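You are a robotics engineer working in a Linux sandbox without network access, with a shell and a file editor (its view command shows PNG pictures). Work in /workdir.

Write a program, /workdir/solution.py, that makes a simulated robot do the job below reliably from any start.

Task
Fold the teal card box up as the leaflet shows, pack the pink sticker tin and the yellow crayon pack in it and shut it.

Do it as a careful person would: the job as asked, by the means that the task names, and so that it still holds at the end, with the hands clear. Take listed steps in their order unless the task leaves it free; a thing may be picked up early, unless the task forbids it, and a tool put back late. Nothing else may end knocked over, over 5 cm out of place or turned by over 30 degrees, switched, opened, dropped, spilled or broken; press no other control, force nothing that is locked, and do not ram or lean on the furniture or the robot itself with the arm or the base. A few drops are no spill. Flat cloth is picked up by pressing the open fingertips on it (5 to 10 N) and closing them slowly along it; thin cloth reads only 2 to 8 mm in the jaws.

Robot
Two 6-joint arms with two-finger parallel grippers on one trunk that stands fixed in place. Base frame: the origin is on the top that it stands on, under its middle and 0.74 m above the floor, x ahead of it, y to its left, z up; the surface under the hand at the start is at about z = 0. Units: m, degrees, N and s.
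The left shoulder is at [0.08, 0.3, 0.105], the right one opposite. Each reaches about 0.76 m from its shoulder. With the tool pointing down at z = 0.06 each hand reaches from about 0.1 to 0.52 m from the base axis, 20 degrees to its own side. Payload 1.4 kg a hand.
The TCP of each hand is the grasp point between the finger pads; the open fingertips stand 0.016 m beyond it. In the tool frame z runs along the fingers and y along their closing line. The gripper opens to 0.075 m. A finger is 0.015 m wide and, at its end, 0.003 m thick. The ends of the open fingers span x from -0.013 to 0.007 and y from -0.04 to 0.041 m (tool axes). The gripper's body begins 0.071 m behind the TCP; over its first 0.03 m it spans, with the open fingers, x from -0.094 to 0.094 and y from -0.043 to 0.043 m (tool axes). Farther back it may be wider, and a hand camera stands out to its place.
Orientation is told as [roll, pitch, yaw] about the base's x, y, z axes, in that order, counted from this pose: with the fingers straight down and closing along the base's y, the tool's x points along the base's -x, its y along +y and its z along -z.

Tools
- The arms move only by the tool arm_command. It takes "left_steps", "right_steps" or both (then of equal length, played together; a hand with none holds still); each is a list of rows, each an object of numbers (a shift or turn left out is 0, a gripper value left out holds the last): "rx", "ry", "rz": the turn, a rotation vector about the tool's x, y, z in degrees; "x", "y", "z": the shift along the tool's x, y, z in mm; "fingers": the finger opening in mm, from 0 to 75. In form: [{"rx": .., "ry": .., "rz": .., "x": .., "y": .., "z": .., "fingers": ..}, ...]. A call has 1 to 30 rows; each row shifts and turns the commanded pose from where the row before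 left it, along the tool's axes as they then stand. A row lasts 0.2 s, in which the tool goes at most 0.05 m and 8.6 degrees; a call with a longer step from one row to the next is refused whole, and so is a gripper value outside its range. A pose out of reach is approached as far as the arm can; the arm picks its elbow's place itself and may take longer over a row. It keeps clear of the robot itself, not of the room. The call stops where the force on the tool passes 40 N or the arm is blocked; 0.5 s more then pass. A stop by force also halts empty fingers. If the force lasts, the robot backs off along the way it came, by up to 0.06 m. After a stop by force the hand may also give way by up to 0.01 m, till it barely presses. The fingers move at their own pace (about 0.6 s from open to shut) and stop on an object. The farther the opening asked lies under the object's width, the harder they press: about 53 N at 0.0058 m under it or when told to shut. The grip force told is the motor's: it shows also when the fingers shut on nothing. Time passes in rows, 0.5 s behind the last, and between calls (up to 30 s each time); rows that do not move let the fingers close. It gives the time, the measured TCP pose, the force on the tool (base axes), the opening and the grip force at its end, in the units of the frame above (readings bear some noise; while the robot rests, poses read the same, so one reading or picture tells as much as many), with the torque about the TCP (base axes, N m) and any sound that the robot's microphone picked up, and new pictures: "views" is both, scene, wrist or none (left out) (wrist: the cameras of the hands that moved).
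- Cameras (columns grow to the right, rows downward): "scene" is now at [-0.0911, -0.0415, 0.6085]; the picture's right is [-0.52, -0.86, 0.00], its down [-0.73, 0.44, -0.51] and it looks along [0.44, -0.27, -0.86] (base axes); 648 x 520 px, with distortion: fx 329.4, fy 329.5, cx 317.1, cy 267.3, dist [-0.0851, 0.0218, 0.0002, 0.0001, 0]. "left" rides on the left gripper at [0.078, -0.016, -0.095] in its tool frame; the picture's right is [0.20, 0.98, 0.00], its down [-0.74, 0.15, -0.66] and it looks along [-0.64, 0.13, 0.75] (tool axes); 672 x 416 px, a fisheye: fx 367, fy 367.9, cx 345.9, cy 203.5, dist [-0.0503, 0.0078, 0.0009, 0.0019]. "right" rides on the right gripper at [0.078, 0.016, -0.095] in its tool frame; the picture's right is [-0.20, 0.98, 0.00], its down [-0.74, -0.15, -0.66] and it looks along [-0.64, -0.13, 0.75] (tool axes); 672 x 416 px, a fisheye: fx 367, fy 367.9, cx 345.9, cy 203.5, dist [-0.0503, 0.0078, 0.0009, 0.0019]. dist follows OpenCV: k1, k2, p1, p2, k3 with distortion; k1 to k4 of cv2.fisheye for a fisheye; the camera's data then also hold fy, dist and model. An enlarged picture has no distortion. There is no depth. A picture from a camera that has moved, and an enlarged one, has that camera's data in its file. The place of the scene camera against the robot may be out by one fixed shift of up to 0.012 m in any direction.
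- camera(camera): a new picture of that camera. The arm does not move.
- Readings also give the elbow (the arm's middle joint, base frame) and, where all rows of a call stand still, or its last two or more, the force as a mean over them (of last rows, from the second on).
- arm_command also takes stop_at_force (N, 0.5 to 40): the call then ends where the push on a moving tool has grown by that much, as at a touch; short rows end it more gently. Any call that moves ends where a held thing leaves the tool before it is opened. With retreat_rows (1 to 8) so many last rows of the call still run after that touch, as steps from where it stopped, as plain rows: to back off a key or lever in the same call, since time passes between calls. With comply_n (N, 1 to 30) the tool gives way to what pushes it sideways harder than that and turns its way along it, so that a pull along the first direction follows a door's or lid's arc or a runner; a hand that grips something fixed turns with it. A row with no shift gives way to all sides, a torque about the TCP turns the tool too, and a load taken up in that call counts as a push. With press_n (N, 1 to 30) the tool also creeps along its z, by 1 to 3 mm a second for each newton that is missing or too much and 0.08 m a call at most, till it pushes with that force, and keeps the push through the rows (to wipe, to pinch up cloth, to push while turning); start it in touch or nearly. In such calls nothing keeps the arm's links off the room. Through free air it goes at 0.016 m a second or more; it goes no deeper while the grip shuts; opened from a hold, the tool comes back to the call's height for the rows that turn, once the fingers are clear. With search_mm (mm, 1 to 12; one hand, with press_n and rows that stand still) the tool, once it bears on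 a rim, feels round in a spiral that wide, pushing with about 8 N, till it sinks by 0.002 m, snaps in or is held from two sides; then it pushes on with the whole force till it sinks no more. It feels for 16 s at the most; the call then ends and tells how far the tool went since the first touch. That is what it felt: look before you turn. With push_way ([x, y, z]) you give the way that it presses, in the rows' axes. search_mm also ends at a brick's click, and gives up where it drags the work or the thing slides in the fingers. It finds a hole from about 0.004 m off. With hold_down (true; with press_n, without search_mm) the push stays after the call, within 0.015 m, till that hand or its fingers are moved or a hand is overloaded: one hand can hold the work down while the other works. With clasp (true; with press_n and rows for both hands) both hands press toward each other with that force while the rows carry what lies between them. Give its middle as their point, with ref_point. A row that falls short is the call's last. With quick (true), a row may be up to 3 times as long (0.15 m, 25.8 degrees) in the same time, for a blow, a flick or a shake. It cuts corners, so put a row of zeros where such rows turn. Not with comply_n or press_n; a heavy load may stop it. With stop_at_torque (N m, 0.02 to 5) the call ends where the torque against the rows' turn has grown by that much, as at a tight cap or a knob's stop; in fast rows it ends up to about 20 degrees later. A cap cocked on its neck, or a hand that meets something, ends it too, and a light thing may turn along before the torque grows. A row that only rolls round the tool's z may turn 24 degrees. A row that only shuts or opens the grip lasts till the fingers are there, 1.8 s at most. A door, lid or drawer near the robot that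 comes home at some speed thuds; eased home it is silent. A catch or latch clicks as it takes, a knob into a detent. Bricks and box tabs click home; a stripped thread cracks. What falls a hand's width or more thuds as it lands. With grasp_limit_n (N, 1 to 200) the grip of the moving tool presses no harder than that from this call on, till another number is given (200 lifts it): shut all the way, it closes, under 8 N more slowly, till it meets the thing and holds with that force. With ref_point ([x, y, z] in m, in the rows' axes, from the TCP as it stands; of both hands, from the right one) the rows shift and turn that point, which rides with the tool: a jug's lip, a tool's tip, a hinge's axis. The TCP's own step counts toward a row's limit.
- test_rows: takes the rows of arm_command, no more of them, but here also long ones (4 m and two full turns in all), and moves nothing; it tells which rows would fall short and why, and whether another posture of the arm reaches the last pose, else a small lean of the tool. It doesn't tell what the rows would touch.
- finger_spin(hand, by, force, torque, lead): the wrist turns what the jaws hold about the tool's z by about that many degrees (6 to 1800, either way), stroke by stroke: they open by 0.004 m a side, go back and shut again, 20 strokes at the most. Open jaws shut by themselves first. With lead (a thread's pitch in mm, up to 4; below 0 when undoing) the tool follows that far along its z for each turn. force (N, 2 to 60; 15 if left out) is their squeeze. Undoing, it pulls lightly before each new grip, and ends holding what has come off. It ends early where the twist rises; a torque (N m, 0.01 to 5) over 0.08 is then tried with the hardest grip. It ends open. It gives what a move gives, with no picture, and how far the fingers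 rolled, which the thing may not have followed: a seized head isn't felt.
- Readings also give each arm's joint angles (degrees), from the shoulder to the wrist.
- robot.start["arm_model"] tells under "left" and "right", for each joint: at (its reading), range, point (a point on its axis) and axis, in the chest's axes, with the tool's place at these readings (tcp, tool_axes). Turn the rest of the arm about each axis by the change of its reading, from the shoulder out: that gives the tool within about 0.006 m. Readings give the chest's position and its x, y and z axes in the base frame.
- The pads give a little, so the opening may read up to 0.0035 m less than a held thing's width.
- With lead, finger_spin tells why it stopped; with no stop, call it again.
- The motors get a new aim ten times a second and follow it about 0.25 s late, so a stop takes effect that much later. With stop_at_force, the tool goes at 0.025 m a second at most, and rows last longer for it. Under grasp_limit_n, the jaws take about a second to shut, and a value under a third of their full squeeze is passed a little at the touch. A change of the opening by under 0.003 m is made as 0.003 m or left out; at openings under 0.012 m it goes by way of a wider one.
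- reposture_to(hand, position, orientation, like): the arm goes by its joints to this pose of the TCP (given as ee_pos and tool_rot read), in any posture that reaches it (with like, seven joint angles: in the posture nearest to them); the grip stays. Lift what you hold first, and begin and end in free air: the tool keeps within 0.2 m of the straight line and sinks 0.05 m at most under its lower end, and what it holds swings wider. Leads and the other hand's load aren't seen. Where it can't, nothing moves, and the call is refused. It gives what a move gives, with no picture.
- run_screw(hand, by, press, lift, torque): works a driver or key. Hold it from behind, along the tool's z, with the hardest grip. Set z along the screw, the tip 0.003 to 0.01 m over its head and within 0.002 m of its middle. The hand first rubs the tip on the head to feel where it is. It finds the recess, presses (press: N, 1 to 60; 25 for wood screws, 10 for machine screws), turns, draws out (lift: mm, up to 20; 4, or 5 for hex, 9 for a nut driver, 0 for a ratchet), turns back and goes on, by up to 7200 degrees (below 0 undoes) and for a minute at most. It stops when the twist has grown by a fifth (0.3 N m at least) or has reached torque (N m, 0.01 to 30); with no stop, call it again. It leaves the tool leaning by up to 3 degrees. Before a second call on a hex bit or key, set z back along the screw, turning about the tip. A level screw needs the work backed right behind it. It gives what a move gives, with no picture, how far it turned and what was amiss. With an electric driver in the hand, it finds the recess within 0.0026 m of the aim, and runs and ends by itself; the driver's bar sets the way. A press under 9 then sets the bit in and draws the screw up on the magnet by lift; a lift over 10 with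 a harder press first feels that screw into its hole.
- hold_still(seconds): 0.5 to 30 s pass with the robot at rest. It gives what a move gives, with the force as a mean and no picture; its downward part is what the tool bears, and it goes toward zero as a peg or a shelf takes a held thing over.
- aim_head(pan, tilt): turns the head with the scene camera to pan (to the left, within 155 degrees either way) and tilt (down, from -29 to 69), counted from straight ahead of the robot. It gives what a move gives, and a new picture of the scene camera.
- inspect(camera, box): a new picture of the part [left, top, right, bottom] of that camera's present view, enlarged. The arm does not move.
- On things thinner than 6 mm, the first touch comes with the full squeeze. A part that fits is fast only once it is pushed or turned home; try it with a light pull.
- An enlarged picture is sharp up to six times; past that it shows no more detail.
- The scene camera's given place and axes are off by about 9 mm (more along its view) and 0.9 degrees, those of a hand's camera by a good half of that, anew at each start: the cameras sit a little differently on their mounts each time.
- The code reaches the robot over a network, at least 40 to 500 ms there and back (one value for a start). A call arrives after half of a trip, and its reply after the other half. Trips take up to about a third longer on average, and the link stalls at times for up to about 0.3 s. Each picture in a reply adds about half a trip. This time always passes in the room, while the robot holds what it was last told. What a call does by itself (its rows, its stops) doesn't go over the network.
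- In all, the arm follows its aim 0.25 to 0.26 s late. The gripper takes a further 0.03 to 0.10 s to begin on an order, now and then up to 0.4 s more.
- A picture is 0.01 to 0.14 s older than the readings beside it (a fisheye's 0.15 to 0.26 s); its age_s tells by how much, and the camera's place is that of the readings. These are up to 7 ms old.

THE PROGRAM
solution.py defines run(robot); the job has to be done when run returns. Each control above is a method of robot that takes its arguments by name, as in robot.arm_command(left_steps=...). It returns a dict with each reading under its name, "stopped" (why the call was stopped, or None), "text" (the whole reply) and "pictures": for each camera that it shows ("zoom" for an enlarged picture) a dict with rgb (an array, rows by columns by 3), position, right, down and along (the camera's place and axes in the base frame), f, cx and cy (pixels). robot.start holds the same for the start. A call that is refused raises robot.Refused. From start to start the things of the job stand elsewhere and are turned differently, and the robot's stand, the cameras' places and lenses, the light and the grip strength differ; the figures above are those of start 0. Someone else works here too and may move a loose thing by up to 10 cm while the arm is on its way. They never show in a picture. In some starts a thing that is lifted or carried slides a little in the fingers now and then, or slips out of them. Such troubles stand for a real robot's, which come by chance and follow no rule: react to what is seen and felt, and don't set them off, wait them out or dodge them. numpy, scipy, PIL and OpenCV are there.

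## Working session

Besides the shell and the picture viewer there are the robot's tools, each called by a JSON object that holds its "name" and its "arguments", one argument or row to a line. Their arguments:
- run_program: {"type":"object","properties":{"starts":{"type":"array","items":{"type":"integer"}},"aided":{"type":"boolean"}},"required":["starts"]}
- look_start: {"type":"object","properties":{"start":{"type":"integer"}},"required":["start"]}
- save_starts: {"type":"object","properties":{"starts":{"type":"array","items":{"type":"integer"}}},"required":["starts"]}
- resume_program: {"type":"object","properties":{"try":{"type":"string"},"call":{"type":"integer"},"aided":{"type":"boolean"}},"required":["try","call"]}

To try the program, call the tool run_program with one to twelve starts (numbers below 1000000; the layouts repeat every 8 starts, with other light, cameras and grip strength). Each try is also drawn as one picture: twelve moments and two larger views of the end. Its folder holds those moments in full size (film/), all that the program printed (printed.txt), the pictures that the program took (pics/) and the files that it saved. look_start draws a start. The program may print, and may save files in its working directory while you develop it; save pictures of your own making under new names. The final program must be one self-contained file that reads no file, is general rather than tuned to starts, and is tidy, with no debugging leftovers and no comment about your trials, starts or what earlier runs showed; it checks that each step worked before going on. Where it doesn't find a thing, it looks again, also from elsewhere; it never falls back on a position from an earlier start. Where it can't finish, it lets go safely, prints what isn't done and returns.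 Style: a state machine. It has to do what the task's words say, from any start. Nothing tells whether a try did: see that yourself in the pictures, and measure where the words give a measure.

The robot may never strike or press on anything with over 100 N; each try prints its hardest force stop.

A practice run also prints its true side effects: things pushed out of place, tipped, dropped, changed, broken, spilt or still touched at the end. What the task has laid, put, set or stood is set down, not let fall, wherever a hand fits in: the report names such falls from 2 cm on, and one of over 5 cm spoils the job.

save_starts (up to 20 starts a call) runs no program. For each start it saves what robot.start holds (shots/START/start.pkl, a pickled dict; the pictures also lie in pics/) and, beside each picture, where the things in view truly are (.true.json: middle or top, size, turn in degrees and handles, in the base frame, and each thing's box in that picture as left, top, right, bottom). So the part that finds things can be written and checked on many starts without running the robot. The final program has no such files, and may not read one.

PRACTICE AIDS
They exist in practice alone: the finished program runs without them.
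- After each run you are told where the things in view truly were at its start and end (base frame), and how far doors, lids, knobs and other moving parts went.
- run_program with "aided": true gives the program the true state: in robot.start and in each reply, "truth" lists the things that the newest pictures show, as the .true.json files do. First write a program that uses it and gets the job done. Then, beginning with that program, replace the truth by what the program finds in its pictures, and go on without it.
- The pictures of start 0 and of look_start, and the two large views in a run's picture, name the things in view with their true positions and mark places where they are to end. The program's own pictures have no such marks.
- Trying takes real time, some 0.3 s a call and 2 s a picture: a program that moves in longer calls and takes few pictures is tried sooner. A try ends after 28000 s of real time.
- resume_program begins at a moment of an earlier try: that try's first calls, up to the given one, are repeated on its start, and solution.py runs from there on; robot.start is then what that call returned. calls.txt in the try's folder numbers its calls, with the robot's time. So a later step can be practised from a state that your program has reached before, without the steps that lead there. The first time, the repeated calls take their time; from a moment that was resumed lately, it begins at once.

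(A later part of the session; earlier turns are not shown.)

```bash
cd /workdir; cat src/e_strokes.py
```

```text
# ---------------------------------------------------------------- the strokes

def sprung(angle):
    """Where a crease comes to rest after it was bent this far."""
    return 0.58 * (angle - 15.5)


class LiftEdge(Stroke):
    """Pinch a flat panel between its edge and a fingertip behind its crease, and roll it up a little."""
    DIP, ROLL, PUSH, IN = -3.0, 33.0, 22, 9

    def __init__(self, box, name, places):
        self.name, self.depth, self.behind = name, EDGE[name], 4.0 if name == "inner wall" else 66 - EDGE[name]
        self.crease = box.changed(HOME).crease(name)
        self.opening = WIDE
        super().__init__(box, [(abs(x - np.mean(places)) * 0.04 + abs(tilt) * 0.4,
                                [self.pose(x, tilt, flip, lean) for lean in (self.DIP, self.ROLL)], (x, tilt, flip))
                               for x in places for tilt in (0, -10, 10) for flip in FLIPS], self.opening, family(name))

    def pose(self, x, tilt, flip, lean):
        return fingertip(self.crease @ shift(x, -self.behind, CARD / 2) @ spin("x", lean) @ spin("y", tilt), flip, self.opening / 2)

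    def level(self, arm, axis):
        """Lean the pressed hand until its load has just passed to the finger on the card, the other still by the table."""
        def lean(angle):
            pivot = shift(*carry(arm.aim(), [0, 0, TIP]))
            arm.play([pivot @ twist(np.r_[axis * angle, 0, 0, 0]) @ inverse(pivot) @ arm.aim()] * 3, press_n=self.PUSH)

        def on_card():
            return arm.torque() @ axis < -0.25

        for step, wanted in (-1.5, False), (1.0, True):
            for _ in range(9):
                if on_card() == wanted:
                    break
                lean(step)

    def do(self, job, arm, settings, holds):
        landing, pivot = job.box.place @ self.pose(*settings, self.DIP), job.box.place @ self.crease
        arm.travel(shift(z=35) @ landing, job.room(), self.opening)
        job.register(arm)
        arm.move([shift(z=20) @ landing, shift(z=5) @ landing])
        arm.stay(7, press_n=self.PUSH)
        self.level(arm, pivot[:3, 0])
        arm.stay(4, 0, press_n=self.PUSH, grasp_limit_n=14)
        show(arm, "pinch", job.box.place @ self.crease)
        pivot[:3, 3] = carry(arm.aim(), [0, -settings[-1] * arm.gap() / 2, TIP])
        parts = np.linspace(0, 1, 9)[1:]
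        arm.play([pivot @ shift(0, -self.IN * part ** 2, np.interp(part, [0, 0.4, 1], [0, 2, 0])) @ spin("x", part * (self.ROLL - self.DIP))
                  @ inverse(pivot) @ arm.aim() for part in parts], list(arm.gap() - np.where(parts > 0.7, 8.5, 5)))
        show(arm, "roll", job.box.place @ self.crease)
        arm.stay(2, WIDE, grasp_limit_n=200)
        arm.rise(35)


class FoldOver(Stroke):
    """Hook a pad under a panel's raised edge and lay the panel over, farther than it is to stay, since it springs back.

    shape: for the panel and those that rise with it, the creases' angles at a few stations of the stroke.
    """

    def __init__(self, box, name, places, shape, force, spots, touched=()):
        self.name, self.home, self.depth, self.force = name, box.changed(HOME), EDGE[name], force
        self.root = self.home.changed(folds=dict.fromkeys(shape, 0)).frames()[name]
        stations = np.array([[box.folds[panel], *angles] for panel, angles in shape.items()])
        self.angles = np.linspace(stations[:, 0].sum(), stations[:, -1].sum(), 21)
        folds = [{panel: np.interp(angle, stations.sum(0), row) for panel, row in zip(shape, stations)} for angle in self.angles]
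        self.frames = [inverse(self.root) @ self.home.changed(folds=fold).frames()[name] for fold in folds]
        self.under = min(13.0, carry(self.frames[0], [0, self.depth, 0])[2])
        ways = [(abs(x - np.mean(places)) * 0.03 + abs(tilt) * 0.15 + (30 + lean) * 0.45,
                 [self.pose(x, lean, tilt, flip, i) for i in range(0, 21, 5)], (x, lean, tilt, flip))
                for x in places for lean in (-30, -22, -15) for tilt in (-25, -12, 0, 12, 25) for flip in FLIPS]
        super().__init__(box, ways, 36.0, (*shape, *touched), [Press(spots)], folds[15])

    def pad(self, x, lean, i, bite=0.0):
        """Where the outer fingertip is aimed at the stroke's i-th step.

        The edge sticks to the pad, so the hand has to take it over the top of its arc: it aims a little high, and in by bite.
        """
        angle = self.angles[i]
        aim = bite * np.array([0, -np.interp(angle, [90, 130], [1, 0]), np.interp(angle + -lean, [40, 70, 100, 120], [0, 0.4, 0.4, 0])])
        if angle < 90 + lean:
            return carry(self.frames[i], [x, self.depth, -CARD / 2]) + carry(spin("x", lean), aim - self.under * UP)
        return carry(self.frames[i], [x, self.depth - 13, -CARD / 2]) + carry(spin("x", lean), aim)

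    def pose(self, x, lean, tilt, flip, i, bite=0.0):
        lean = np.interp(self.angles[i], [85, 155], [lean, min(lean / 2, -8)])
        return fingertip(self.root @ shift(*self.pad(x, lean, i, bite)) @ spin("x", lean) @ spin("y", tilt), flip, -18.0)

    def do(self, job, arm, settings, holds):
        place, root = job.box.place, job.box.place @ self.root
        start, down = place @ self.pose(*settings, 0, -4), -(root @ spin("x", settings[1]))[:3, 2]
        arm.travel(shift(z=20) @ shift(*-15 * down) @ start, job.room(), self.gap)
        self.holds[0].take(job, arm.other(), holds[0])
        job.register(arm)
        arm.move([shift(*-back * down) @ start for back in (20, 7)])
        arm.stay(6, press_n=3, push=down)
        show(arm, "landed", root)
        sunk = np.clip((arm.pose() - start)[:3, 3] @ down, -9, 9) - np.clip(-arm.force() @ down / 2.2, 1.5, 4)
        P("   error", round((arm.pose() - start)[:3, 3] @ down, 1), round(sunk, 1))
        place = shift(*sunk * down) @ place
        arm.move([place @ self.pose(*settings, 0, bite) for bite in (-4, 0, 4, 8, 8)])
        show(arm, "hooked", root)
        arm.move([place @ self.pose(*settings, i, 8) for i in range(1, 21)])
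        show(arm, "over", root)
        if self.force:
            arm.stay(10, press_n=self.force)
            show(arm, "press", root)
        arm.move([place @ self.pose(*settings, i) for i in range(20, 0, -1) if self.angles[i] > 50])
        arm.rise(35)


class RollInnerWall(Stroke):
    """Lead the inner wall over the ears with one finger while the other backs the front wall, and squeeze it home.

    The front wall is kept short of upright: past that it would lever the ears in under the inner wall.
    """
    CHAIN = ("front wall", "wall top", "inner wall")
    # The three creases' angles, the inner fingertip's distance from the last of them, and the hand's lean.
    FREE = ((58, 2, 14, 32, 20), (76, 3, 15, 41, 20), (91, 8, 18, 46, 20), (92, 18, 25, 46, 20), (93, 30, 33, 46, 20),
            (93, 40, 44, 47, 20), (92, 45, 53, 48, 18))
    BACKED = ((90, 50, 62, 49, 14), (90, 54, 70, 49, 9), (90, 58, 80, 48, 4), (90, 64, 88, 46, 0))

    def __init__(self, box):
        self.home = box.changed(HOME)
        ways = [(abs(x) * 0.05 + abs(tilt) * 0.2, [pose for pose, _ in self.path(x, tilt, flip)[2::3]], (x, tilt, flip))
                for x in (-45, -20, 0, 20, 45) for tilt in (-24, -12, 0, 12, 24) for flip in FLIPS]
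        super().__init__(box, ways, 50.0, (*self.CHAIN, "left front ear", "right front ear"), [Clamp(box), Seat()],
                         dict(zip(self.CHAIN, (90, 40, 40))))

    def path(self, x, tilt, flip):
        """The hand's poses and openings."""
        stations = [(carry(self.home.frames()["inner wall"], [0, 34, -42]), 20, 40)]
        for station in self.FREE + self.BACKED:
            *angles, reach, lean = station
            if station in self.FREE:
                angles[1:] = np.maximum(angles[1:], [self.home.folds[name] for name in self.CHAIN[1:]])
            tip = carry(self.home.changed(folds=dict(zip(self.CHAIN, angles))).frames()["inner wall"], [0, reach, -CARD / 2])
            tip[1] -= np.interp(sum(angles), [120, 190], [3, 0])
            wall, closing = self.home.changed(folds={"front wall": angles[0]}).frames()["front wall"], spin("x", lean)[:3, 1]
            gap = (carry(inverse(wall), tip)[2] + CARD / 2) / (closing @ wall[:3, 2]) if station in self.BACKED else WIDE
            stations.append((tip, lean, gap))
        return [(fingertip(shift(x, *tip[1:]) @ spin("x", lean) @ spin("y", tilt), flip, -gap / 2), gap) for tip, lean, gap in stations]

    def do(self, job, arm, settings, holds):
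        path = [(job.box.place @ pose, gap) for pose, gap in self.path(*settings)]
        arm.travel(shift(z=35) @ path[0][0], job.room(), path[0][1])
        self.holds[0].take(job, arm.other(), holds[0])
        job.register(arm)
        arm.move([shift(z=30) @ path[0][0], path[0][0]])
        poses, gaps = [], []
        for (a, gap_a), (b, gap_b) in zip(path, path[1:]):
            steps = between(a, b, 6, 4)
            poses += steps
            gaps += list(np.linspace(gap_a, gap_b, len(steps) + 1)[1:])
        arm.play(poses, gaps)
        show(arm, "down")
        arm.play([shift(*job.box.place[:3, 1] * (5 - path[-1][1] / 2)) @ arm.aim()] * 6, 0, grasp_limit_n=40)
        show(arm, "squeezed")
        clamp, seat, other = *self.holds, arm.other()
        clamp.leave(other)
        job.box, clicks = job.box.changed(folds=dict.fromkeys(self.CHAIN, 90)), job.rig.clicks
        seat.take(job, other, holds[1])
        for _ in range(3):
            seat.push(other, 20)
            if arm.gap() > 12:
                raise Hitch("the inner wall has not gone down")
            arm.stay(2, 0, grasp_limit_n=8)
            for _ in range(2):
                if job.rig.clicks == clicks:
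                    seat.push(other, 30)
            if job.rig.clicks > clicks:
                break
            seat.push(other, 6)
            arm.stay(3, 0, grasp_limit_n=200)
        arm.stay(2, 30, grasp_limit_n=200)
        if job.rig.clicks < clicks + 2:
            seat.push(other, 30)
        arm.back_off(60)


class TurnEar(Stroke):
    """Sweep an ear round with one finger while the other passes outside its side wall, and pinch the two together."""
    RADIUS, ROUND = 37.0, 150.0

    def __init__(self, box, name, pinch, spots):
        self.name, self.pinch = name, pinch
        self.crease = box.changed(HOME, {PANELS[name][0]: 87}).crease(name)
        self.up, self.first = np.sign(self.crease[2, 0]), box.folds[name] - 28
        ways = [(abs(tilt) * 0.2, [self.station(tilt, flip, angle)[0] for angle in np.linspace(self.first, self.ROUND, 4)], (tilt, flip))
                for tilt in (-24, -16, -8, 0, 8, 16, 24) for flip in FLIPS]
        super().__init__(box, ways, 30.0, (name, PANELS[name][0]), [Press(spots, 14)], {name: 90})

    def station(self, tilt, flip, angle, gap=None):
        """The hand's pose and opening with the ear at that angle."""
        along, inward = carry(spin("x", angle), [0, self.RADIUS, 0])[1:]
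        inner = inward - np.interp(angle, [0, 90, 150], [9.5, 4, -1.5])
        inner, outer = (inner, min(inner, np.interp(angle, [120, 150], [-20, -8]))) if gap is None else (gap - CARD / 2, -CARD / 2)
        middle = shift(7 * self.up, along + 8 * math.sin(math.radians(angle)), (inner + outer) / 2)
        return fingertip(self.crease @ middle @ spin("y", 90 * self.up) @ spin("z", 90) @ spin("y", tilt), flip), inner - outer

    def do(self, job, arm, settings, holds):
        stations = [self.station(*settings, angle) for angle in np.arange(self.ROUND, self.first - 8, -8)[::-1]]
        stations += [self.station(*settings, angle, gap) for angle, gap in ((156, 22), (162, self.pinch), (162, self.pinch))]
        poses, gaps = [job.box.place @ pose for pose, _ in stations], [gap for _, gap in stations]
        arm.travel(poses[0] @ shift(z=-40), job.room(), gaps[0])
        self.holds[0].take(job, arm.other(), holds[0])
        arm.move([poses[0]])
        arm.play(poses, gaps, grasp_limit_n=30)
        arm.stay(2)
        show(arm, "round")
        arm.play(poses[-3:-16:-1], gaps[-3:-16:-1], grasp_limit_n=200)
        show(arm, "back")
        arm.back_off(40)


HINGES = ("back wall", "lid")
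WINGS = ("right lid wing", "left lid wing")


def lid_stages(box, far, bend):
    """The box as its lid turns that far in all; bend: the lid's own crease at the time when the back wall stands."""
    wall, lid = (box.folds[name] for name in HINGES)
    totals = np.linspace(wall + lid, far, 21)
    walls = np.interp(totals, [wall + lid, 90 + max(bend, lid + 3)], [wall, 90])
    return [box.changed(HOME, dict(zip(HINGES, (wall, total - wall)))) for total, wall in zip(totals, walls)]


def only(box, names):
    return box.blocks(set(PANELS) - set(names))


class LiftLid(Stroke):
    """Lead the lid up by a wing, which pivots between the pads, until a hand has room behind it."""
    FAR, THEN = 72.0, ((62, 12), (52, 22), (42, 33), (32, 43), (22, 53), (22, 42), (22, 32), (21, 24))

    def __init__(self, box):
        self.stages = lid_stages(box, self.FAR, 6) + [box.changed(HOME, dict(zip(HINGES, bent))) for bent in self.THEN]
        ways = [(abs(way[1] - 85) * 0.03 + (40 - way[2]) * 0.08 + way[3] * 0.2, [self.pose(*way, i) for i in range(0, 26, 5)], way)
                for way in itertools.product((1, -1), (70, 85, 105), (0, 10, 20, 30, 40), (0, 8, 16), FLIPS)]
        spots = [(u, v, cost) for u in (-55, 0, 55) for v, cost in ((-35, 2), (0, 0), (30, 0))]
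        super().__init__(box, ways, 10.0, family("back wall"), [Press(spots)], self.stages[20].folds,
                         [only(stage, (*HINGES, "lid flap")) for stage in self.stages[::5]])

    def pose(self, side, along, lean, out, flip, i):
        """The hand comes to lean toward the front as the lid rises, and may lean out from the lid."""
        pivot = carry(self.stages[i].frames()["lid"], [side * 88.5, along, 36])
        part = min(i, 20) / 20
        return fingertip(shift(*pivot) @ spin("x", lean * part - 7 * max(i - 25, 0)) @ spin("y", side * out * part) @ shift(z=-10) @ spin("z", 90), flip)

    def do(self, job, arm, settings, holds):
        path = [job.box.place @ self.pose(*settings, i) for i in range(len(self.stages))]
        arm.travel(path[0] @ shift(z=-45), job.room(), 36)
        self.holds[0].take(job, arm.other(), holds[0])
        job.register(arm)
        arm.move([path[0] @ shift(z=-40), path[0]])
        arm.stay(6, 0, grasp_limit_n=12)
        show(arm, "gripped")
        if arm.gap() > 8:
            raise Hitch("the wing is not between the pads")
        arm.move(path[1:21])
        show(arm, "up")
        arm.move(path[21:26])
        show(arm, "bent")
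        arm.move(path[26:])
        show(arm, "back")
        arm.stay(2, 30, grasp_limit_n=200)
        arm.back_off(45)


class PushLid(Stroke):
    """Push the lid from behind until the back wall stands, while the other hand holds the box."""
    FAR, ALONG = 128.0, (95, 110, 124)

    def __init__(self, box):
        self.stages = lid_stages(box, self.FAR, 35)
        ways = [(abs(way[0]) * 0.02 + abs(way[1] - 105) * 0.05 + abs(way[3]) * 0.06 + abs(way[2] - 60) * 0.02, self.key_poses_of(*way), way)
                for way in itertools.product((-45, 0, 45), self.ALONG, (45, 60, 75, 88), (-45, -25, -12, 0, 12, 25, 45), FLIPS)]
        super().__init__(box, ways, 0.0, family("back wall"), [Brace()], self.stages[-1].folds,
                         [only(stage, family("back wall")) for stage in self.stages[::5]])

    def key_poses_of(self, *way):
        return [self.pose(*way, i, 3) for i in range(0, 21, 5)]

    def pose(self, x, along, lean, tilt, flip, i, off=0.0):
        stage = self.stages[i]
        lean = np.interp(stage.folds["back wall"] + stage.folds["lid"], [70, 140], [lean, 42])
        tip = carry(stage.frames()["lid"], [x, along, -CARD / 2 - 3 - off])
        return fingertip(shift(*tip) @ spin("x", -lean) @ spin("y", tilt), flip)

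    def push(self, job, arm, settings, holds):
        arm.travel(job.box.place @ self.pose(*settings, 0, 22), job.room(), 0)
        self.holds[0].take(job, arm.other(), holds[0])
        arm.move([job.box.place @ self.pose(*settings, i) for i in range(21)])
        show(arm, "pushed")

    def do(self, job, arm, settings, holds):
        self.push(job, arm, settings, holds)
        arm.move([job.box.place @ self.pose(*settings, i, off) for i, off in zip(range(18, -1, -3), (0, 0, 2, 5, 10, 16, 22))])


class ShutLid(PushLid):
    """Push the lid over until its wings have entered; then reach round its corner, pinch the flap in, and press it home.

    One fingertip stays on the lid throughout.
    """
    FAR, ALONG = 140.0, (106,)
    # The lid's angle, the hand's lean toward the front, its opening.
    REACH = ((56, -42, 0), (58, -42, 40), (59, -38, 75), (60, -15, 75), (62, 6, 75))
    HOME_RUN = ((78, -3, 75), (84, -14, 75), (88, -14, 75))

    def key_poses_of(self, *way):
        return super().key_poses_of(*way) + [self.astride(way, *station) for station in (self.REACH[-1], (77, 14, 46), self.HOME_RUN[-1])]

    def astride(self, way, angle, lean, gap):
        x, along, _, tilt, flip = way
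        tip = carry(self.stages[-1].changed(folds={"lid": angle}).frames()["lid"], [x, along, -CARD / 2])
        return fingertip(shift(*tip) @ spin("x", lean) @ spin("y", np.interp(lean, [-42, -15], [tilt, np.clip(tilt, -25, 25)])), flip, -gap / 2)

    def follow(self, arm, place, way, stations):
        stations = np.vstack([np.linspace(a, b, 5)[1:] for a, b in zip(stations, stations[1:])])
        arm.play([place @ self.astride(way, *station) for station in stations], list(stations[:, 2]))

    def do(self, job, arm, settings, holds):
        place = job.box.place
        self.push(job, arm, settings, holds)
        self.holds[0].leave(arm.other())
        arm.other().move([shift(*place[:3, 1] * -45 + 15 * UP) @ arm.other().aim()])
        show(arm, "left")
        self.follow(arm, place, settings, ((50, -42, 0), *self.REACH))
        show(arm, "astride")
        zoom(job.rig, place[:3, 3], 110)
        for limit in (3, 5, 7):
            arm.stay(8, 0, grasp_limit_n=limit)
            show(arm, "pinch")
        gap = arm.gap()
        arm.play([place @ self.astride(settings, angle, angle - 57, gap) for angle in np.linspace(63, 78, 8)])
        show(arm, "entered")
        zoom(job.rig, place[:3, 3], 110)
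        arm.stay(1, gap + 4, grasp_limit_n=200)
        self.follow(arm, place, settings, ((78, 21, gap + 4), (78, 12, 70), *self.HOME_RUN))
        for force in (6, 12, 18):
            arm.stay(6, press_n=force)
            show(arm, "press")
        arm.rise(40)
        show(arm, "SET")


class Pack(Stroke):
    """Take a thing across its width and set it down on the box's floor."""
    GRIP = 25

    def __init__(self, box, name, lying, goal):
        self.name, self.lying = name, lying
        grips = [(abs(tilt) * 0.15, fingertip(shift(z=0.16 * abs(tilt)) @ spin("y", tilt), flip)) for tilt in (0, -12, 12, -24, 24) for flip in FLIPS]
        super().__init__(box, [(cost, [shift(z=height) @ end @ grip for height in (75, 3)], (grip, end))
                               for cost, grip in grips for end in (goal, goal @ spin("z", 180))], 64.0, ("right side", "left side"))

    def key_poses(self, place):
        taken = np.array([[shift(z=height) @ self.lying @ grip for height in (65, 20)] for grip, _ in self.settings])
        return np.concatenate([taken, place @ self.poses], 1)

    def do(self, job, arm, settings, holds):
        (grip, end), width = settings, ITEMS[self.name][1]
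        arm.travel(shift(z=65) @ self.lying @ grip, job.room(), WIDE)
        seen = find_item(job.eyes.wrist(arm), self.name)
        P("   item", seen and (unplanar(seen[0]), seen[1]), unplanar(self.lying), TRUTH[self.name]["centre"], TRUTH[self.name]["yaw"])
        if seen is None or seen[1] > 3:
            raise Hitch(f"the {self.name} is not under the hand")
        lying = max((seen[0], seen[0] @ spin("z", 180)), key=lambda place: place[:2, 0] @ self.lying[:2, 0])
        job.items[self.name] = lying
        if np.linalg.norm((lying - self.lying)[:2, 3]) > 25 or abs(unplanar(inverse(self.lying) @ lying)[2]) > 15:
            raise Hitch(f"the {self.name} has been moved")
        arm.move([shift(z=height) @ lying @ grip for height in (35, 35, 8)])
        arm.stay(5, press_n=3)
        show(arm, "down", lying)
        if (arm.pose() - lying @ grip)[2, 3] > 9:
            raise Hitch(f"the fingers are not beside the {self.name}")
        arm.play([shift(z=4) @ arm.aim()] * 7, 0, grasp_limit_n=self.GRIP)
        show(arm, "gripped", lying)
        self.check_grip(arm)
        del job.items[self.name]
        arm.rise(70)
        self.check_grip(arm)
        goal = job.box.place @ end @ grip
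        arm.travel(shift(z=85) @ goal, Room([(frame, half + 25) for frame, half in job.room().blocks], job.rig.offsets))
        self.check_grip(arm)
        job.register(arm, needed=False)
        arm.move([shift(z=height) @ goal for height in (75, 75, 14)])
        arm.stay(7, press_n=3)
        show(arm, "set")
        arm.play([shift(z=2) @ arm.aim()] * 2, width + 9, grasp_limit_n=200)
        arm.rise(80)

    def check_grip(self, arm):
        if abs(arm.gap() - ITEMS[self.name][1]) > 8:
            raise Hitch(f"the {self.name} is not in the hand")


def glide(start, goal, count):
    """Places of the box on the way from start to goal, both included."""
    x, y, _ = unplanar(start)
    change = np.r_[goal[:2, 3] - start[:2, 3], unplanar(inverse(start) @ goal)[2]]
    return [planar(*(np.r_[x, y, unplanar(start)[2]] + part * change)) for part in np.linspace(0, 1, count)]


class Drag(Stroke):
    """Slide the flat card with fingertips pressed on its base."""
    TRAIL = 11.0

    def __init__(self, box, goal):
        self.goal = goal
        moves = inverse(box.place) @ np.array(glide(box.place, goal, 3))
        super().__init__(box, [(cost, moves @ pose, pose) for cost, pose in holds_at([(0, 0, 0), (0, 55, 0), (55, 0, 1), (55, 55, 1), (0, -50, 1)])],
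                         0.0, ())

    def do(self, job, arm, pose, holds):
        start = job.box.place @ pose
        arm.travel(shift(z=30) @ start, job.room(), 0)
        arm.move([shift(z=4) @ start])
        arm.stay(6, press_n=6)
        way = (self.goal - job.box.place)[:3, 3]
        arm.move([shift(*(way + unit(way) * self.TRAIL)) @ arm.aim()], step=8, press_n=6)
        arm.move([shift(*(25 * UP - unit(way) * self.TRAIL)) @ arm.aim()], step=8)


class Carry(Stroke):
    """Slide and turn the box, held by a wall that stands."""

    def __init__(self, box, goal, walls):
        self.goal = goal
        moves = inverse(box.place) @ np.array(glide(box.place, goal, 5))
        super().__init__(box, [(cost, [shift(z=35) @ grip, *(moves @ grip), shift(z=35) @ moves[-1] @ grip], grip)
                               for cost, grip in grips_on(box, walls)], 36.0, tuple(PANELS))

    def do(self, job, arm, grip, holds):
        start = job.box.place @ grip
        arm.travel(start @ shift(z=-45), job.room(), self.gap)
        job.register(arm)
        arm.move([start @ shift(z=-40), start])
        arm.stay(3, 0, grasp_limit_n=20)
        show(arm, "gripped")
        if arm.gap() > 8:
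            raise Hitch("the wall is not between the pads")
        arm.move([shift(z=1.5) @ place @ grip for place in glide(job.box.place, self.goal, 7)], step=12, turn=4)
        arm.stay(2, self.gap, grasp_limit_n=200)
        arm.back_off(45)
```

```bash
cd /workdir; cat src/f_job.py; cat dev/truth.py; cat dev/v.py; cat /tmp/x.py
```

```text
# ---------------------------------------------------------------- the job

PARKINGS = np.array([[turn, *fold, 0, 0] for turn in range(-40, 91, 10) for fold in ((-10, 95, 80), (-35, 112, 82))], float)


class Bench:
    """The two arms at work on the box, with what is known of it and of the things around it."""

    def __init__(self, rig):
        self.rig, self.eyes = rig, Eyes(rig)
        self.box, self.leaflet, self.table, self.items = None, None, None, {}
        self.working, self.hoped, self.loose, self.moves, self.tries = None, None, CREASES, 0, {}

    @property
    def around(self):
        blocks = [(self.leaflet @ SHEET @ shift(0, 40, 150), np.array([213.0, 43, 152])),
                  (self.leaflet @ shift(0, 50, 125), np.array([213.0, 50, 125])),
                  (self.table @ shift(TABLE[0] + 100), np.array([100.0, 2000, 2000])),
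                  (self.table @ shift(0, TABLE[1] + 100), np.array([2000.0, 100, 2000]))]
        return Room(blocks + [(place @ shift(z=ITEMS[name][2] / 2), ITEMS[name] / 2) for name, place in self.items.items()],
                    self.rig.offsets)

    def room(self):
        return self.around.including(self.box.blocks())

    def survey(self):
        """Find the blank, the leaflet and the table, which stands in a corner of the room, before an arm moves."""
        views = [self.eyes.scene(pan) for pan in (None, 70, -40, 0)]
        for view in views:
            fit = find_blank(view)
            if fit.share > 0.75 and fit.count > 120:
                error = inverse(view.pose) @ fit.pose
                break
        else:
            raise Hitch("the blank is not in view")
        for view in views:
            view.pose = view.pose @ error
        self.box, self.leaflet = fit.box, next((place for view in views if (place := find_leaflet(view, fit.box)) is not None), None)
        if self.leaflet is None:
            raise Hitch("the leaflet is not in view")
        self.table = find_table(views, self.box, self.leaflet)

    def parking(self, arm, sights):
        """A folded posture near the arm's present one, out of the other arm's way, that leaves the head its view of the sights."""
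        options, eye = PARKINGS * [1 if arm.hand == "left" else -1, 1, 1, 1, 1, 1], self.eyes.whole.pose[:3, 3]
        aside = np.linalg.norm(cross(balls(arm.hand, options, WIDE)[:, :, None] - eye, unit(sights - eye)), axis=-1)
        hidden = (aside < BALL_RADII[:, None] + 8).any(1).mean(1)
        return options[(150 * hidden + 0.1 * np.abs(options - arm.joints())[:, :3].max(1) + 0.3 * np.maximum(20 - PARKINGS[:, 0], 0)
                        - 2 * np.minimum(self.room().clearance(arm.hand, options, WIDE), 35)).argmin()]

    def park(self, *arms, sights=None):
        """Take the arms out of the head's view of the box, above all of its raised parts."""
        if sights is None:
            wanted = np.isin(RIM_PANEL, [NAMES.index(name) for name in raised(self.box)])
            points = on_panels(panel_frames(self.box), RIM_PANEL, np.c_[RIM_POINT, 0 * RIM_PANEL])
            sights = np.vstack([points[::12], points[wanted][::4]])
        self.eyes.forget()
        for arm in arms or self.rig.arms.values():
            arm.travel(self.parking(arm, sights), self.room())

    def lookouts(self, arm, spots, count, room_needed):
        """Joint angles, unlike each other, from which the hand's camera looks at one of these spots of the box."""
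        poses = np.array([self.box.place @ shift(*spot) @ spin("z", turn) @ spin("x", lean) @ spin("y", tilt) @ shift(-100, 0, 125) @ DOWN
                          for spot in spots for turn in range(0, 360, 20) for lean in (-18, 0, 18) for tilt in (-10, 12, 30)])
        joints, other = joints_for(arm.hand, poses), arm.other()
        room = self.room().including([], self.around.covers(other.hand, other.joints(), other.gap())[0])
        joints = joints[room.joint_room(arm.hand, joints) > 5]
        clear = room.clearance(arm.hand, joints, WIDE) if len(joints) else np.zeros(0)
        joints, chosen = joints[clear > room_needed], []
        while len(chosen) < min(count, len(joints)):
            away = [np.linalg.norm((joints - taken) * [1, 1, 1, 1, 1, 0.4], axis=-1) for taken in chosen]
            chosen.append(joints[np.min(away, 0).argmax() if away else np.linalg.norm(joints - np.median(joints, 0), axis=-1).argmin()])
        return chosen

    def calibrate(self):
        """Show the flat blank to all three cameras, and so find their mounts' errors and those of the arms' readings."""
        self.park()
        self.eyes.scene()
        rough, view = self.box.place, self.eyes.close_up(self.corners())
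        fit, shots = Fit(view, place_box(view, self.box, (120, 120, 30)), 30, (1.0, 12)), []
        if fit.share < 0.75:
            raise Hitch("the blank is not where it was seen")
        self.box, head_pose, put_right = fit.box, fit.pose, HOME
        for hand, arm in self.rig.arms.items():
            views = []
            for joints in self.lookouts(arm, [(0, v, 0) for v in (-60, 50, 160)], 5, 40):
                arm.travel(joints, self.room(), WIDE)
                views.append(self.eyes.wrist(arm))
                fit = max((Fit(views[-1], self.box.changed(shift(dx, dy) @ put_right @ self.box.place), camera=(2.5, 20), reaches=FAR)
                           for dx in (-25, 0, 25) for dy in (-25, 0, 25)), key=Fit.merit)
                if fit.share < 0.85: P("shot", hand, joints, fit.count, round(fit.share, 2))
                if fit.count > 60 and fit.share > 0.75:
                    shots.append((hand, arm.joints() - arm.offsets, self.box.place @ inverse(fit.box.place) @ fit.pose))
                    put_right = self.eyes.solve(shots)
            if sum(shot[0] == hand for shot in shots) < 3:
                raise Hitch(f"the {hand} hand's camera does not see the blank")
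            self.eyes.set_mount(hand, views)
            self.park(arm)
        put_right = self.eyes.solve(shots)
        self.eyes.head_error = self.eyes.head_error @ inverse(view.pose) @ put_right @ head_pose
        self.box = self.box.changed(put_right @ self.box.place)
        self.leaflet, self.table = (self.box.place @ inverse(rough) @ place for place in (self.leaflet, self.table))
        leaflet = find_leaflet(self.eyes.scene(), self.box)
        self.eyes.leaflet = self.leaflet = self.leaflet if leaflet is None else leaflet

    def locate(self, name):
        """Find where a thing lies now; if the arms hide it or it is out of the picture, look again otherwise."""
        hint = self.items.get(name)
        for pan in (None, None, -35, -35, 35, 35):
            seen = find_item(self.eyes.scene(pan), name)
            P("   locate", name, pan, seen and (unplanar(seen[0]), round(seen[1], 1)), TRUTH[name]["centre"], TRUTH[name]["yaw"])
            if seen and seen[1] < 3:
                break
            hint = seen[0] if seen else hint
            if hint is not None:
                self.park(sights=carry(hint, [(u, v, 10) for u in (-70, 0, 70) for v in (-70, 0, 70)]))
        else:
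            seen = None
        if pan is not None:
            self.eyes.scene(0)
        if seen is None:
            raise Hitch(f"the {name} is not in view")
        self.items[name] = seen[0]
        return seen[0]

    def corners(self, box=None):
        return np.vstack(list((box or self.box).corners().values()))

    def register(self, arm, needed=True):
        """Check the box by the hand's camera, which shows more than the head's."""
        seen = self.eyes.register(arm, self.box, self.loose, needed)
        if any(abs(seen.folds[name] - self.box.folds[name]) > 12 for name in CREASES):
            self.box, self.hoped = seen, None
            raise Hitch("a panel stands otherwise than it seemed")

    def look(self):
        """Find the box's place and folds anew, whether the last stroke has worked or not."""
        guesses = [self.box] if self.hoped is None else [self.hoped, self.box]
        moved = [name for name in CREASES if guesses[0].folds[name] != self.box.folds[name]]
        self.box, self.hoped = guesses[0], None
        self.park()
        view = self.eyes.close_up(np.vstack([self.corners(guess) for guess in guesses]))
        fit = max((Fit(view, guess, 15) for guess in guesses), key=Fit.merit)
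        if fit.share < 0.7:
            fit = Fit(self.eyes.scene(), place_box(self.eyes.whole, fit.box, (135, 135, 48)), 15)
            view = self.eyes.close_up(self.corners(fit.box))
        LOOKS.append((self.rig.calls, guesses, moved, self.loose, fit.box.place))
        fit = max((follow(view, guess.changed(fit.box.place), moved, self.loose, 15) for guess in guesses[:1 + bool(moved)]), key=Fit.merit)
        self.box = fit.box
        compare(self.box, "look %d %.2f" % (fit.count, fit.share))

    def perform(self, stroke, hoped):
        """Do a stroke where the box lies, then look at the result; hoped: the box as it should be then."""
        score, hand, settings, holds = stroke.best(self.box.place, self.around, WORKABLE)
        P("--", type(stroke).__name__, getattr(stroke, "name", ""), round(score, 1), hand, settings if np.ndim(settings[0] if settings is not None else 0) < 1 else "", *[carry(inverse(self.box.place) @ hold, [0, 0, TIP])[:2] for hold in holds or ()], "call", self.rig.calls)
        if hand is None:
            raise Hitch("no hand can reach")
        self.working = arm = self.rig.arms[hand]
        self.hoped = hoped
        stroke.do(self, arm, settings, holds)
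        if holds:
            stroke.holds[-1].leave(arm.other())
        before, self.box = self.box, hoped
        self.park(*([arm.other(), arm] if holds else [arm]))
        self.box = before
        self.look()

    def let_go(self):
        """Ease the hands off, open them and draw them back from wherever they are, the helping one last."""
        low = [arm for arm in self.rig.arms.values() if arm.pose()[2, 3] < 125]
        low.sort(key=lambda arm: arm is not self.working)
        for arm in low:
            with contextlib.suppress(Hitch):
                arm.move([arm.pose()])
                arm.stay(3, None if arm.gap() < 1 else min(arm.gap() + 25, WIDE), grasp_limit_n=200)
        for draw, arm in itertools.product((Arm.back_off, Arm.rise, Arm.rise), low):
            if arm.pose()[2, 3] < 110:
                with contextlib.suppress(Hitch):
                    draw(arm, 125 - arm.pose()[2, 3])

    def room_for_box(self, places):
        """Least distance of the card, at any of these places, from the things around it and from the table's edges."""
        card = np.vstack([np.linspace(a, b, int(np.linalg.norm(b - a) / 25) + 2)
                          for corners in self.box.changed(HOME).corners().values() for a, b in itertools.combinations(corners, 2)])
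        points = np.vstack([carry(place, card) for place in places])
        return min(self.around.distance(points).min(), (TABLE - np.abs(carry(inverse(self.table), points)[:, :2])).min() + 20)

    def better_place(self, strokes):
        """A stroke that moves the box to where the hands can do these strokes better, or None."""
        def score(place, least):
            result = np.inf
            for stroke in strokes:
                result = min(result, stroke.best(place, self.around, least)[0])
                if result <= least:
                    break
            return result

        start = self.box.place
        best, move = score(start, -300), None
        if best >= GOOD_ENOUGH - 5 * self.moves:
            return None
        walls = [wall for wall in ("right side", "left side") if 65 < self.box.folds[wall] < 110]
        x, y, yaw = unplanar(start)
        turns = range(-90, 91, 15) if walls else [0]
        changes = sorted(itertools.product(range(-140, 141, 20), range(-280, 281, 40), turns), key=lambda change: effort(*change))
        need = min(14.0, self.room_for_box([start]) - 1)
        for dx, dy, turn in changes:
            cost, goal = 2 + effort(dx, dy, turn), planar(x + dx, y + dy, yaw + turn)
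            if best + cost > 17:
                break
            if not (140 < x + dx < 360 and abs(y + dy) < 260) or self.room_for_box([goal]) < 14:
                continue
            value = min(score(goal, best + cost), 17.0)
            if value > best + cost and self.room_for_box(glide(start, goal, 12)) >= need:
                stroke = Carry(self.box, goal, walls) if walls else Drag(self.box, goal)
                if stroke.best(start, self.around, 0.0)[1]:
                    best, move = value - cost, stroke
        P("MOVE", move and unplanar(move.goal), round(best, 1))
        return move

    def work(self, stroke, folds, then=()):
        """Do the stroke, which is to leave these folds; but move the box instead if it, or those after it, need that."""
        move = self.better_place([*then, stroke]) if self.moves < 4 else None
        self.moves = self.moves + 1 if move else 0
        if move:
            self.perform(move, self.box.changed(move.goal))
        else:
            self.count(f"{type(stroke).__name__} {list(folds)}", 6)
            self.perform(stroke, self.box.changed(folds=folds))

    def count(self, what, most):
        self.tries[what] = self.tries.get(what, 0) + 1
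        if self.tries[what] > most:
            raise Stuck(f"{what} failed {most} times")


def effort(dx, dy, turn):
    return math.hypot(dx, dy) * 0.02 + abs(turn) * 0.04


SIDES = ("right side", "left side")
EARS = ("right back ear", "left back ear", "right front ear", "left front ear")
LID_PARTS = ("right lid wing", "left lid wing", "lid flap")
FRONT = RollInnerWall.CHAIN


class Job(Bench):
    """The state machine: each state does one stroke, looks at the result, and names the next state."""

    def first_short(self, names, angle):
        return next((name for name in names if self.box.folds[name] < angle), None)

    def lay_over(self, name, places, shape, force, spots, folds, touched=()):
        """Lift a flat panel's edge, or fold over a panel whose edge is up."""
        if self.box.edge_height(name) > 8:
            self.work(FoldOver(self.box, name, places, shape, force, spots, touched), folds)
        else:
            lifted = {name: self.box.folds[name] + 10}
            self.work(LiftEdge(self.box, name, places), lifted,
                      [FoldOver(self.box.changed(folds=lifted), name, places, shape, force, spots, touched)])

    def fold_sides(self):
        name = self.first_short(SIDES, 80)
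        if name is None:
            return self.turn_ears
        way = 1 if name == SIDES[0] else -1
        spots = [(-way * u, v, cost) for u in (0, 50) for v, cost in ((-170, 10), (-110, 6), (-60, 0), (60, 0), (110, 6), (170, 10))]
        ears = family(name)[1:]
        self.lay_over(name, (-30, -15, 0, 15, 30), {name: [168]}, 24, spots, {name: 86} | dict.fromkeys(ears, -35), ears)
        return self.fold_sides

    def turn_ears(self):
        name = self.first_short(EARS, 76)
        if name is None:
            return self.raise_front_wall
        lifted = self.box.edge_height("inner wall") > 8
        if name in EARS[2:] and not lifted:
            self.work(LiftEdge(self.box, "inner wall", (-40, -20, 0, 20, 40)), {"inner wall": 10})
            return self.turn_ears
        spots = [(u, v, cost) for u in (-50, 0, 50)
                 for v, cost in ((-170, 3), (-110, 1), (-40, 0), (40, 0), (110, 1), (170, 3), (240, 4))[int(lifted):]]
        pinch, rest = (20, 84) if name in EARS[2:] else (4, 89)
        self.work(TurnEar(self.box, name, pinch, spots), {name: rest})
        return self.turn_ears

    def raise_front_wall(self):
        if self.box.folds["front wall"] > 30:
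            return self.roll_inner_wall
        spots = [(u, v, cost) for u in (-45, -20, 0, 20, 45) for v, cost in ((20, 0), (40, 0), (55, 1))]
        self.lay_over("inner wall", (-20, 0, 20), dict(zip(FRONT, ([35, 88], [10, 9], [22, 21]))), 0, spots, dict(zip(FRONT, (43, 1, 12))))
        return self.raise_front_wall

    def roll_inner_wall(self):
        if self.box.folds["front wall"] > 84 and sum(self.box.folds[name] for name in FRONT) > 255:
            locked = FRONT + SIDES + EARS[2:]
            self.box, self.loose = self.box.changed(folds=dict.fromkeys(locked, 90)), [name for name in CREASES if name not in locked]
            return self.crease_lid_parts
        self.work(RollInnerWall(self.box), dict.fromkeys(FRONT + SIDES + EARS[2:], 90))
        return self.roll_inner_wall

    def crease_lid_parts(self):
        name = self.first_short(LID_PARTS, 84)
        if name is None:
            return self.raise_back_wall
        way = {"right lid wing": 1, "left lid wing": -1, "lid flap": 0}[name]
        if way:
            places = [-way * x for x in (5, 18, 30)]
            spots = [(-way * u, v, cost) for u in (0, 35, 60) for v, cost in ((180, 1), (220, 0), (260, 0))]
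        else:
            places = (-30, 0, 30)
            spots = [(u, v, abs(u) * 0.02 + cost) for u in (-45, 0, 45) for v, cost in ((175, 1), (190, 0), (205, 1))]
        self.lay_over(name, places, {name: [168]}, 10, spots, {name: 90})
        return self.crease_lid_parts

    def raise_back_wall(self):
        if self.box.folds["back wall"] > 30:
            return self.pack
        if sum(self.box.folds[name] for name in HINGES) < 30:
            self.work(LiftLid(self.box), {"back wall": 19, "lid": 22})
        else:
            self.work(PushLid(self.box), {"back wall": 35, "lid": 19})
        return self.raise_back_wall

    def pack(self):
        for name, x in zip(ITEMS, (-34, 35)):
            lying = self.locate(name)
            if np.abs(carry(inverse(self.box.place), lying[:3, 3])[:2]).max() > 80:
                self.work(Pack(self.box, name, lying, shift(x, 3, CARD) @ spin("z", 90)), {})
                return self.pack
        return self.shut

    def shut(self):
        if self.box.folds["lid"] > 80:
            return None
        self.work(ShutLid(self.box), {"back wall": 90, "lid": 90})
        return None

np.set_printoptions(precision=1,suppress=True,linewidth=170)
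import pickle, time, traceback
OFF={'left':np.array([1.52,0.82,0.05,2.93,0.81,1.5]),'right':np.array([0.27,0.7,-0.1,0.26,-1.92,-1.97])}
TXT=open('out.txt','w')
def P(*a): print(*a,file=TXT,flush=True)
GAUGE=[np.eye(4)]; TRUTH={}; LAST={}; SNAPS=[]; LOOKS=[]
FRESH=set()
def note(r):
    if r.get('pictures'): FRESH.clear(); FRESH.update(t['name'] for t in r.get('truth') or [])
    for t in r.get('truth') or []: TRUTH[t['name']]=t
    for k,v in r.items():
        if 'sound' in k or 'hear' in k or 'micro' in k: P('SOUND',k,v)
_ask=Rig.ask
def ask(s,c,**k):
    r=_ask(s,c,**k); note(r)
    if r.get('stopped') and 'left the tool' not in r['stopped']:
        P('STOPPED call',s.calls+1,r['stopped'],{a:v for a,v in r.items() if any(w in a for w in('joint','ft_force','ee_pos'))})
    if r.get('pictures'): SNAPS.append((r['pictures'],{a:v for a,v in s.reply.items() if a not in('pictures','truth','text','arm_model')}|dict(call=s.calls+1),dict(TRUTH)))
    return r
Rig.ask=ask
def true_box():
    t=TRUTH['teal card box']; x,y=np.array(t['centre'][:2])*1000; yaw=t['yaw']
    for n in('lid','back wall'):
        u=TRUTH.get('teal card box '+n)
        if u and 'axis' in u and abs(TRUTH.get('teal card box back wall',{}).get('now',0))<3:
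            d=np.array(u['centre'][:2])*1000-[x,y]; y2=math.degrees(math.atan2(-d[0],d[1]))
            if abs(y2-yaw)<0.8: yaw=y2; break
    return Box(planar(x,y,yaw),{n:TRUTH['teal card box '+n]['now'] for n in PANELS if 'teal card box '+n in TRUTH})
def true_things():
    t=TRUTH.get('card box leaflet',dict(centre=[0.515,-0.027,0.133],yaw=-98)); L=planar(t['centre'][0]*1000,t['centre'][1]*1000,t['yaw'])
    out=[(L@shift(0,-96,0)@spin('x',-22)@shift(0,60,143),np.array([210,60,143.]))]
    for n in('pink sticker tin','yellow crayon pack'):
        if n in TRUTH:
            t=TRUTH[n]; out.append((shift(*np.array(t['centre'])*1000)@spin('z',t['yaw']),np.array(t['size'])*500))
    return out
def show(arm,tag='',frame=None):
    if 'teal card box' not in TRUTH or QUIET[0]: return
    h=arm.hand; r=arm.rig.reply; b=TRUTH['teal card box']; F=inverse(GAUGE[0]@true_box().place if frame is None else frame); N=arm.pose(); A=arm.aim()
    P('  ',tag,h[0],'tip',carry(F@N,[0,0,TIP]),'lag',F[:3,:3]@(carry(N,[0,0,TIP])-carry(A,[0,0,TIP])),'F',F[:3,:3]@r[h+'_ft_force'],'gap %.1f'%arm.gap(),'box',*[int(1000*c) for c in b['centre'][:2]],'%.0f'%b['yaw'],b['tilt'],
        ' '.join('%s=%.0f'%(''.join(w[0] for w in n[14:].split()),t['now']) for n,t in TRUTH.items() if 'now' in t and abs(t['now'])>1.5 and (tag=='SET' or abs(t['now']-LAST.get(n,0))>1.5)))
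    if tag=='SET': LAST.update({n:t['now'] for n,t in TRUTH.items() if 'now' in t})
def zoom(rig,pt,w=70):
    c=rig.ask('camera',camera='scene')['pictures']['scene']; d=np.array(pt)/1000-c['position']
    a,e=(d@c['right'])/(d@c['along']),(d@c['down'])/(d@c['along']); k=c['dist']; r2=a*a+e*e; q=1+k[0]*r2+k[1]*r2*r2
    u=np.clip(c['cx']+c['f']*a*q,w,648-w); v=np.clip(c['cy']+c['f']*e*q,w*.8,520-w*.8)
    rig.ask('inspect',camera='scene',box=[int(u-w),int(v-w*.8),int(u+w),int(v+w*.8)])
def compare(box,tag=''):
    if 'teal card box' not in TRUTH: return
    t=true_box(); GAUGE[0]=box.place@inverse(t.place); ab=lambda n:''.join(w[0] for w in n.split())
    P('  ',tag,'at',unplanar(t.place).round(0),'err',unplanar(box.place)-unplanar(t.place),' '.join('%s%+.0f'%(ab(n),box.folds[n]-t.folds[n]) for n in CREASES if 'teal card box '+n in FRESH and abs(box.folds[n]-t.folds[n])>2.5),'|',
      ' '.join('%s=%.0f'%(ab(n),t.folds[n]) for n in CREASES if abs(t.folds[n]-LAST.get('teal card box '+n,0))>2.5),'| STATE',CALLS[0])
    LAST.update({n:t['now'] for n,t in TRUTH.items() if 'now' in t})
_ask2=Rig.ask
def ask2(s,c,**k):
    r=_ask2(s,c,**k); s.calls+=1; CALLS[0]=s.calls; return r
Rig.ask=ask2; Rig.calls=0
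STATE=None; CALLS=[0]; QUIET=[0]
def state(b,tag=''):
    d=dict(head=b.eyes.head_error,mounts=b.eyes.mounts,offsets=b.eyes.offsets,box=(b.box.place,b.box.folds),leaflet=b.leaflet,table=b.table,items=b.items,loose=b.loose,calls=b.rig.calls)
    pickle.dump(d,open('state_%d.pkl'%b.rig.calls,'wb'))
_look=Bench.look
def look(b,*a,**k): _look(b,*a,**k); state(b)
Bench.look=look
def begin(robot):
    rig=Rig(robot); b=Job(rig); note(robot.start)
    if STATE:
        import base64; d=pickle.loads(base64.b64decode(STATE)); e=b.eyes; e.head_error,e.mounts,e.offsets=d['head'],d['mounts'],d['offsets']; e.forget()
        b.box=Box(*d['box']); b.leaflet,b.table,b.items=d['leaflet'],d['table'] if 'table' in d else planar(310,-60,1),d['items']; e.leaflet=b.leaflet; b.loose=d.get('loose',CREASES); rig.calls=d.get('calls',100); e.scene(); compare(b.box)
    else:
        b.survey(); compare(b.box); b.calibrate(); P(*b.eyes.debug); compare(b.box)
        t=TRUTH.get('card box leaflet'); P('leaflet',unplanar(b.leaflet),t and (t['centre'],t['yaw']),'table',unplanar(b.table))
        for n in ITEMS:
            r=find_item(b.eyes.whole,n); t=TRUTH.get(n); P(n,r and (unplanar(r[0]),r[1]),t and (t['centre'],t['yaw']))
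            if r: b.items[n]=r[0]
        state(b)
    return b
def run(robot):
    try: main(begin(robot))
    except Exception: P(traceback.format_exc())
    pickle.dump(SNAPS,open('snaps.pkl','wb')); pickle.dump([(c,[(g.place,g.folds) for g in gs],m,l,p) for c,gs,m,l,p in LOOKS],open('looks.pkl','wb'))
SLOW=[0,None]
_play=Arm.play
def play(s,poses,gaps=None,**k):
    n=SLOW[0]
    if not n or len(poses)<=n or 'press_n' in k or SLOW[1]: return _play(s,poses,gaps,**k)
    for i in range(0,len(poses),n):
        _play(s,poses[i:i+n],gaps if np.ndim(gaps)==0 else gaps[i:i+n],**k); show(s,'  .%d'%i)
Arm.play=play
_travel=Arm.travel
def travel(s,*a,**k):
    SLOW[1]='travel'
    try: _travel(s,*a,**k)
    finally: SLOW[1]=None
Arm.travel=travel
def fine(b,tag):
    r=b.rig.reply
    P(tag,' '.join('%s=%.1f'%(''.join(w[0] for w in n[14:].split()),t['now']) for n,t in TRUTH.items() if 'now' in t and abs(t['now'])>1.5),'FL',r['left_ft_force'],'FR',r['right_ft_force'],'gap %.1f %.1f'%(r['left_finger_gap']*1e3,r['right_finger_gap']*1e3),[l for l in r['text'].split('\n') if 'ound' in l or 'click' in l])

def machine(b,st,stop=None):
    n=0
    while st and st.__name__!=stop:
        try: st=st()
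        except Hitch as h:
            P('HITCH',st.__name__,h); n+=1
            if n>4 or st.__name__=='roll_inner_wall': b.let_go(); b.look(); return
            b.let_go(); b.look()
import sys,os,pickle,time; sys.path.insert(0,'/workdir'); os.chdir('/tmp')
from solution import *
import solution
from PIL import Image
def snaps(run):
    out=[]
    for pics,r,T in pickle.load(open('/workdir/runs/%s/snaps.pkl'%run,'rb')):
        for c,p in pics.items(): out.append((c,p,r,T))
    return out
def tbox(T):
    TRUTH.clear(); TRUTH.update(T); return true_box()
class FakeRig: pass
def reading(r,h):
    pose=shift(*np.array(r[h+'_ee_pos'])*1000); pose[:3,:3]=Rotation.from_euler('xyz',r[h+'_tool_rot'],degrees=True).as_matrix()@DOWN[:3,:3]; return pose
def draw(view,rim,name=None):
    im=view.colours.clip(0,255).astype(np.uint8).copy()
    for p in view.card_border[0]: im[int(round(p[1])),int(round(p[0]))]=(255,255,0)
    for p,d in zip(rim.pixels,rim.distance): cv2.circle(im,tuple(int(round(v)) for v in p),1,(0,255,0) if d<2.5 else (255,0,0),-1)
    if name: Image.fromarray(im).save(name)
    return im
def sheet(ims,cols,name='/tmp/m0.png',scale=1):
    h=max(i.shape[0] for i in ims); w=max(i.shape[1] for i in ims); S=np.zeros((h*((len(ims)+cols-1)//cols),w*cols,3),np.uint8)
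    for k,i in enumerate(ims): S[k//cols*h:k//cols*h+i.shape[0],k%cols*w:k%cols*w+i.shape[1]]=i
    Image.fromarray(cv2.resize(S,None,fx=scale,fy=scale,interpolation=cv2.INTER_AREA)).save(name)
def plot(x,y,w=200,h=150):
    im=np.full((h,w,3),255,np.uint8); cv2.rectangle(im,(0,0),(w-1,h-1),(0,0,0)); x0,x1=min(x),max(x); m=np.median(y); y0,y1=m-2.5,m+2.5
    X=lambda a:int(10+(a-x0)/(x1-x0+1e-9)*(w-20)); Y=lambda b:int(h-10-(b-y0)/(y1-y0)*(h-20))
    cv2.line(im,(X(0),0),(X(0),h),(200,200,200))
    for a,b in zip(x,y): cv2.circle(im,(X(a),Y(b)),2,(200,0,0),-1)
    cv2.putText(im,'x %.1f..%.1f y %.1f+-2.5'%(x0,x1,m),(3,12),0,.38,(0,0,200)); return im
def fake(run,n):
    """Bench with the state n of a run, and a rig that replays readings"""
    class R:
        class Refused(Exception): pass
    S=snaps(run); R.start=S[0][2]; rig=Rig(R); b=Bench(rig)
    d=pickle.load(open('/workdir/runs/%s/state_%d.pkl'%(run,n),'rb')); e=b.eyes; e.head_error,e.mounts,e.offsets=d['head'],d['mounts'],d['offsets']; e.forget()
    b.box=Box(*d['box']); b.leaflet,b.table,b.items=d['leaflet'],d['table'] if 'table' in d else planar(310,-60,1),d['items']; e.leaflet=b.leaflet
    return b,S
def view_of(b,snap):
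    c,p,r,T=snap; b.rig.reply=r; e=b.eyes
    if c in HANDS:
        v=View(p); arm=b.rig.arms[c]; v.pose=arm.pose()@e.mounts[c]; return e.hide_arms(v,arm)
    return e.from_head(p)
def main(b):
    b.loose=[n for n in CREASES if n not in FRONT+SIDES+EARS[2:]]
    for n in EARS[:2]:
        SLOW[0]=5
        b.work(TurnEar(b.box,n,4,[(u,v,0) for u in (-50,0,50) for v in (-30,170)]),{n:89})
    SLOW[0]=0
    b.raise_back_wall()
    SLOW[0]=5
    b.raise_back_wall()
    SLOW[0]=0
    if b.box.folds['back wall']<30: return
    machine(b,b.pack,'shut')
    SLOW[0]=4
    machine(b,b.shut)
```

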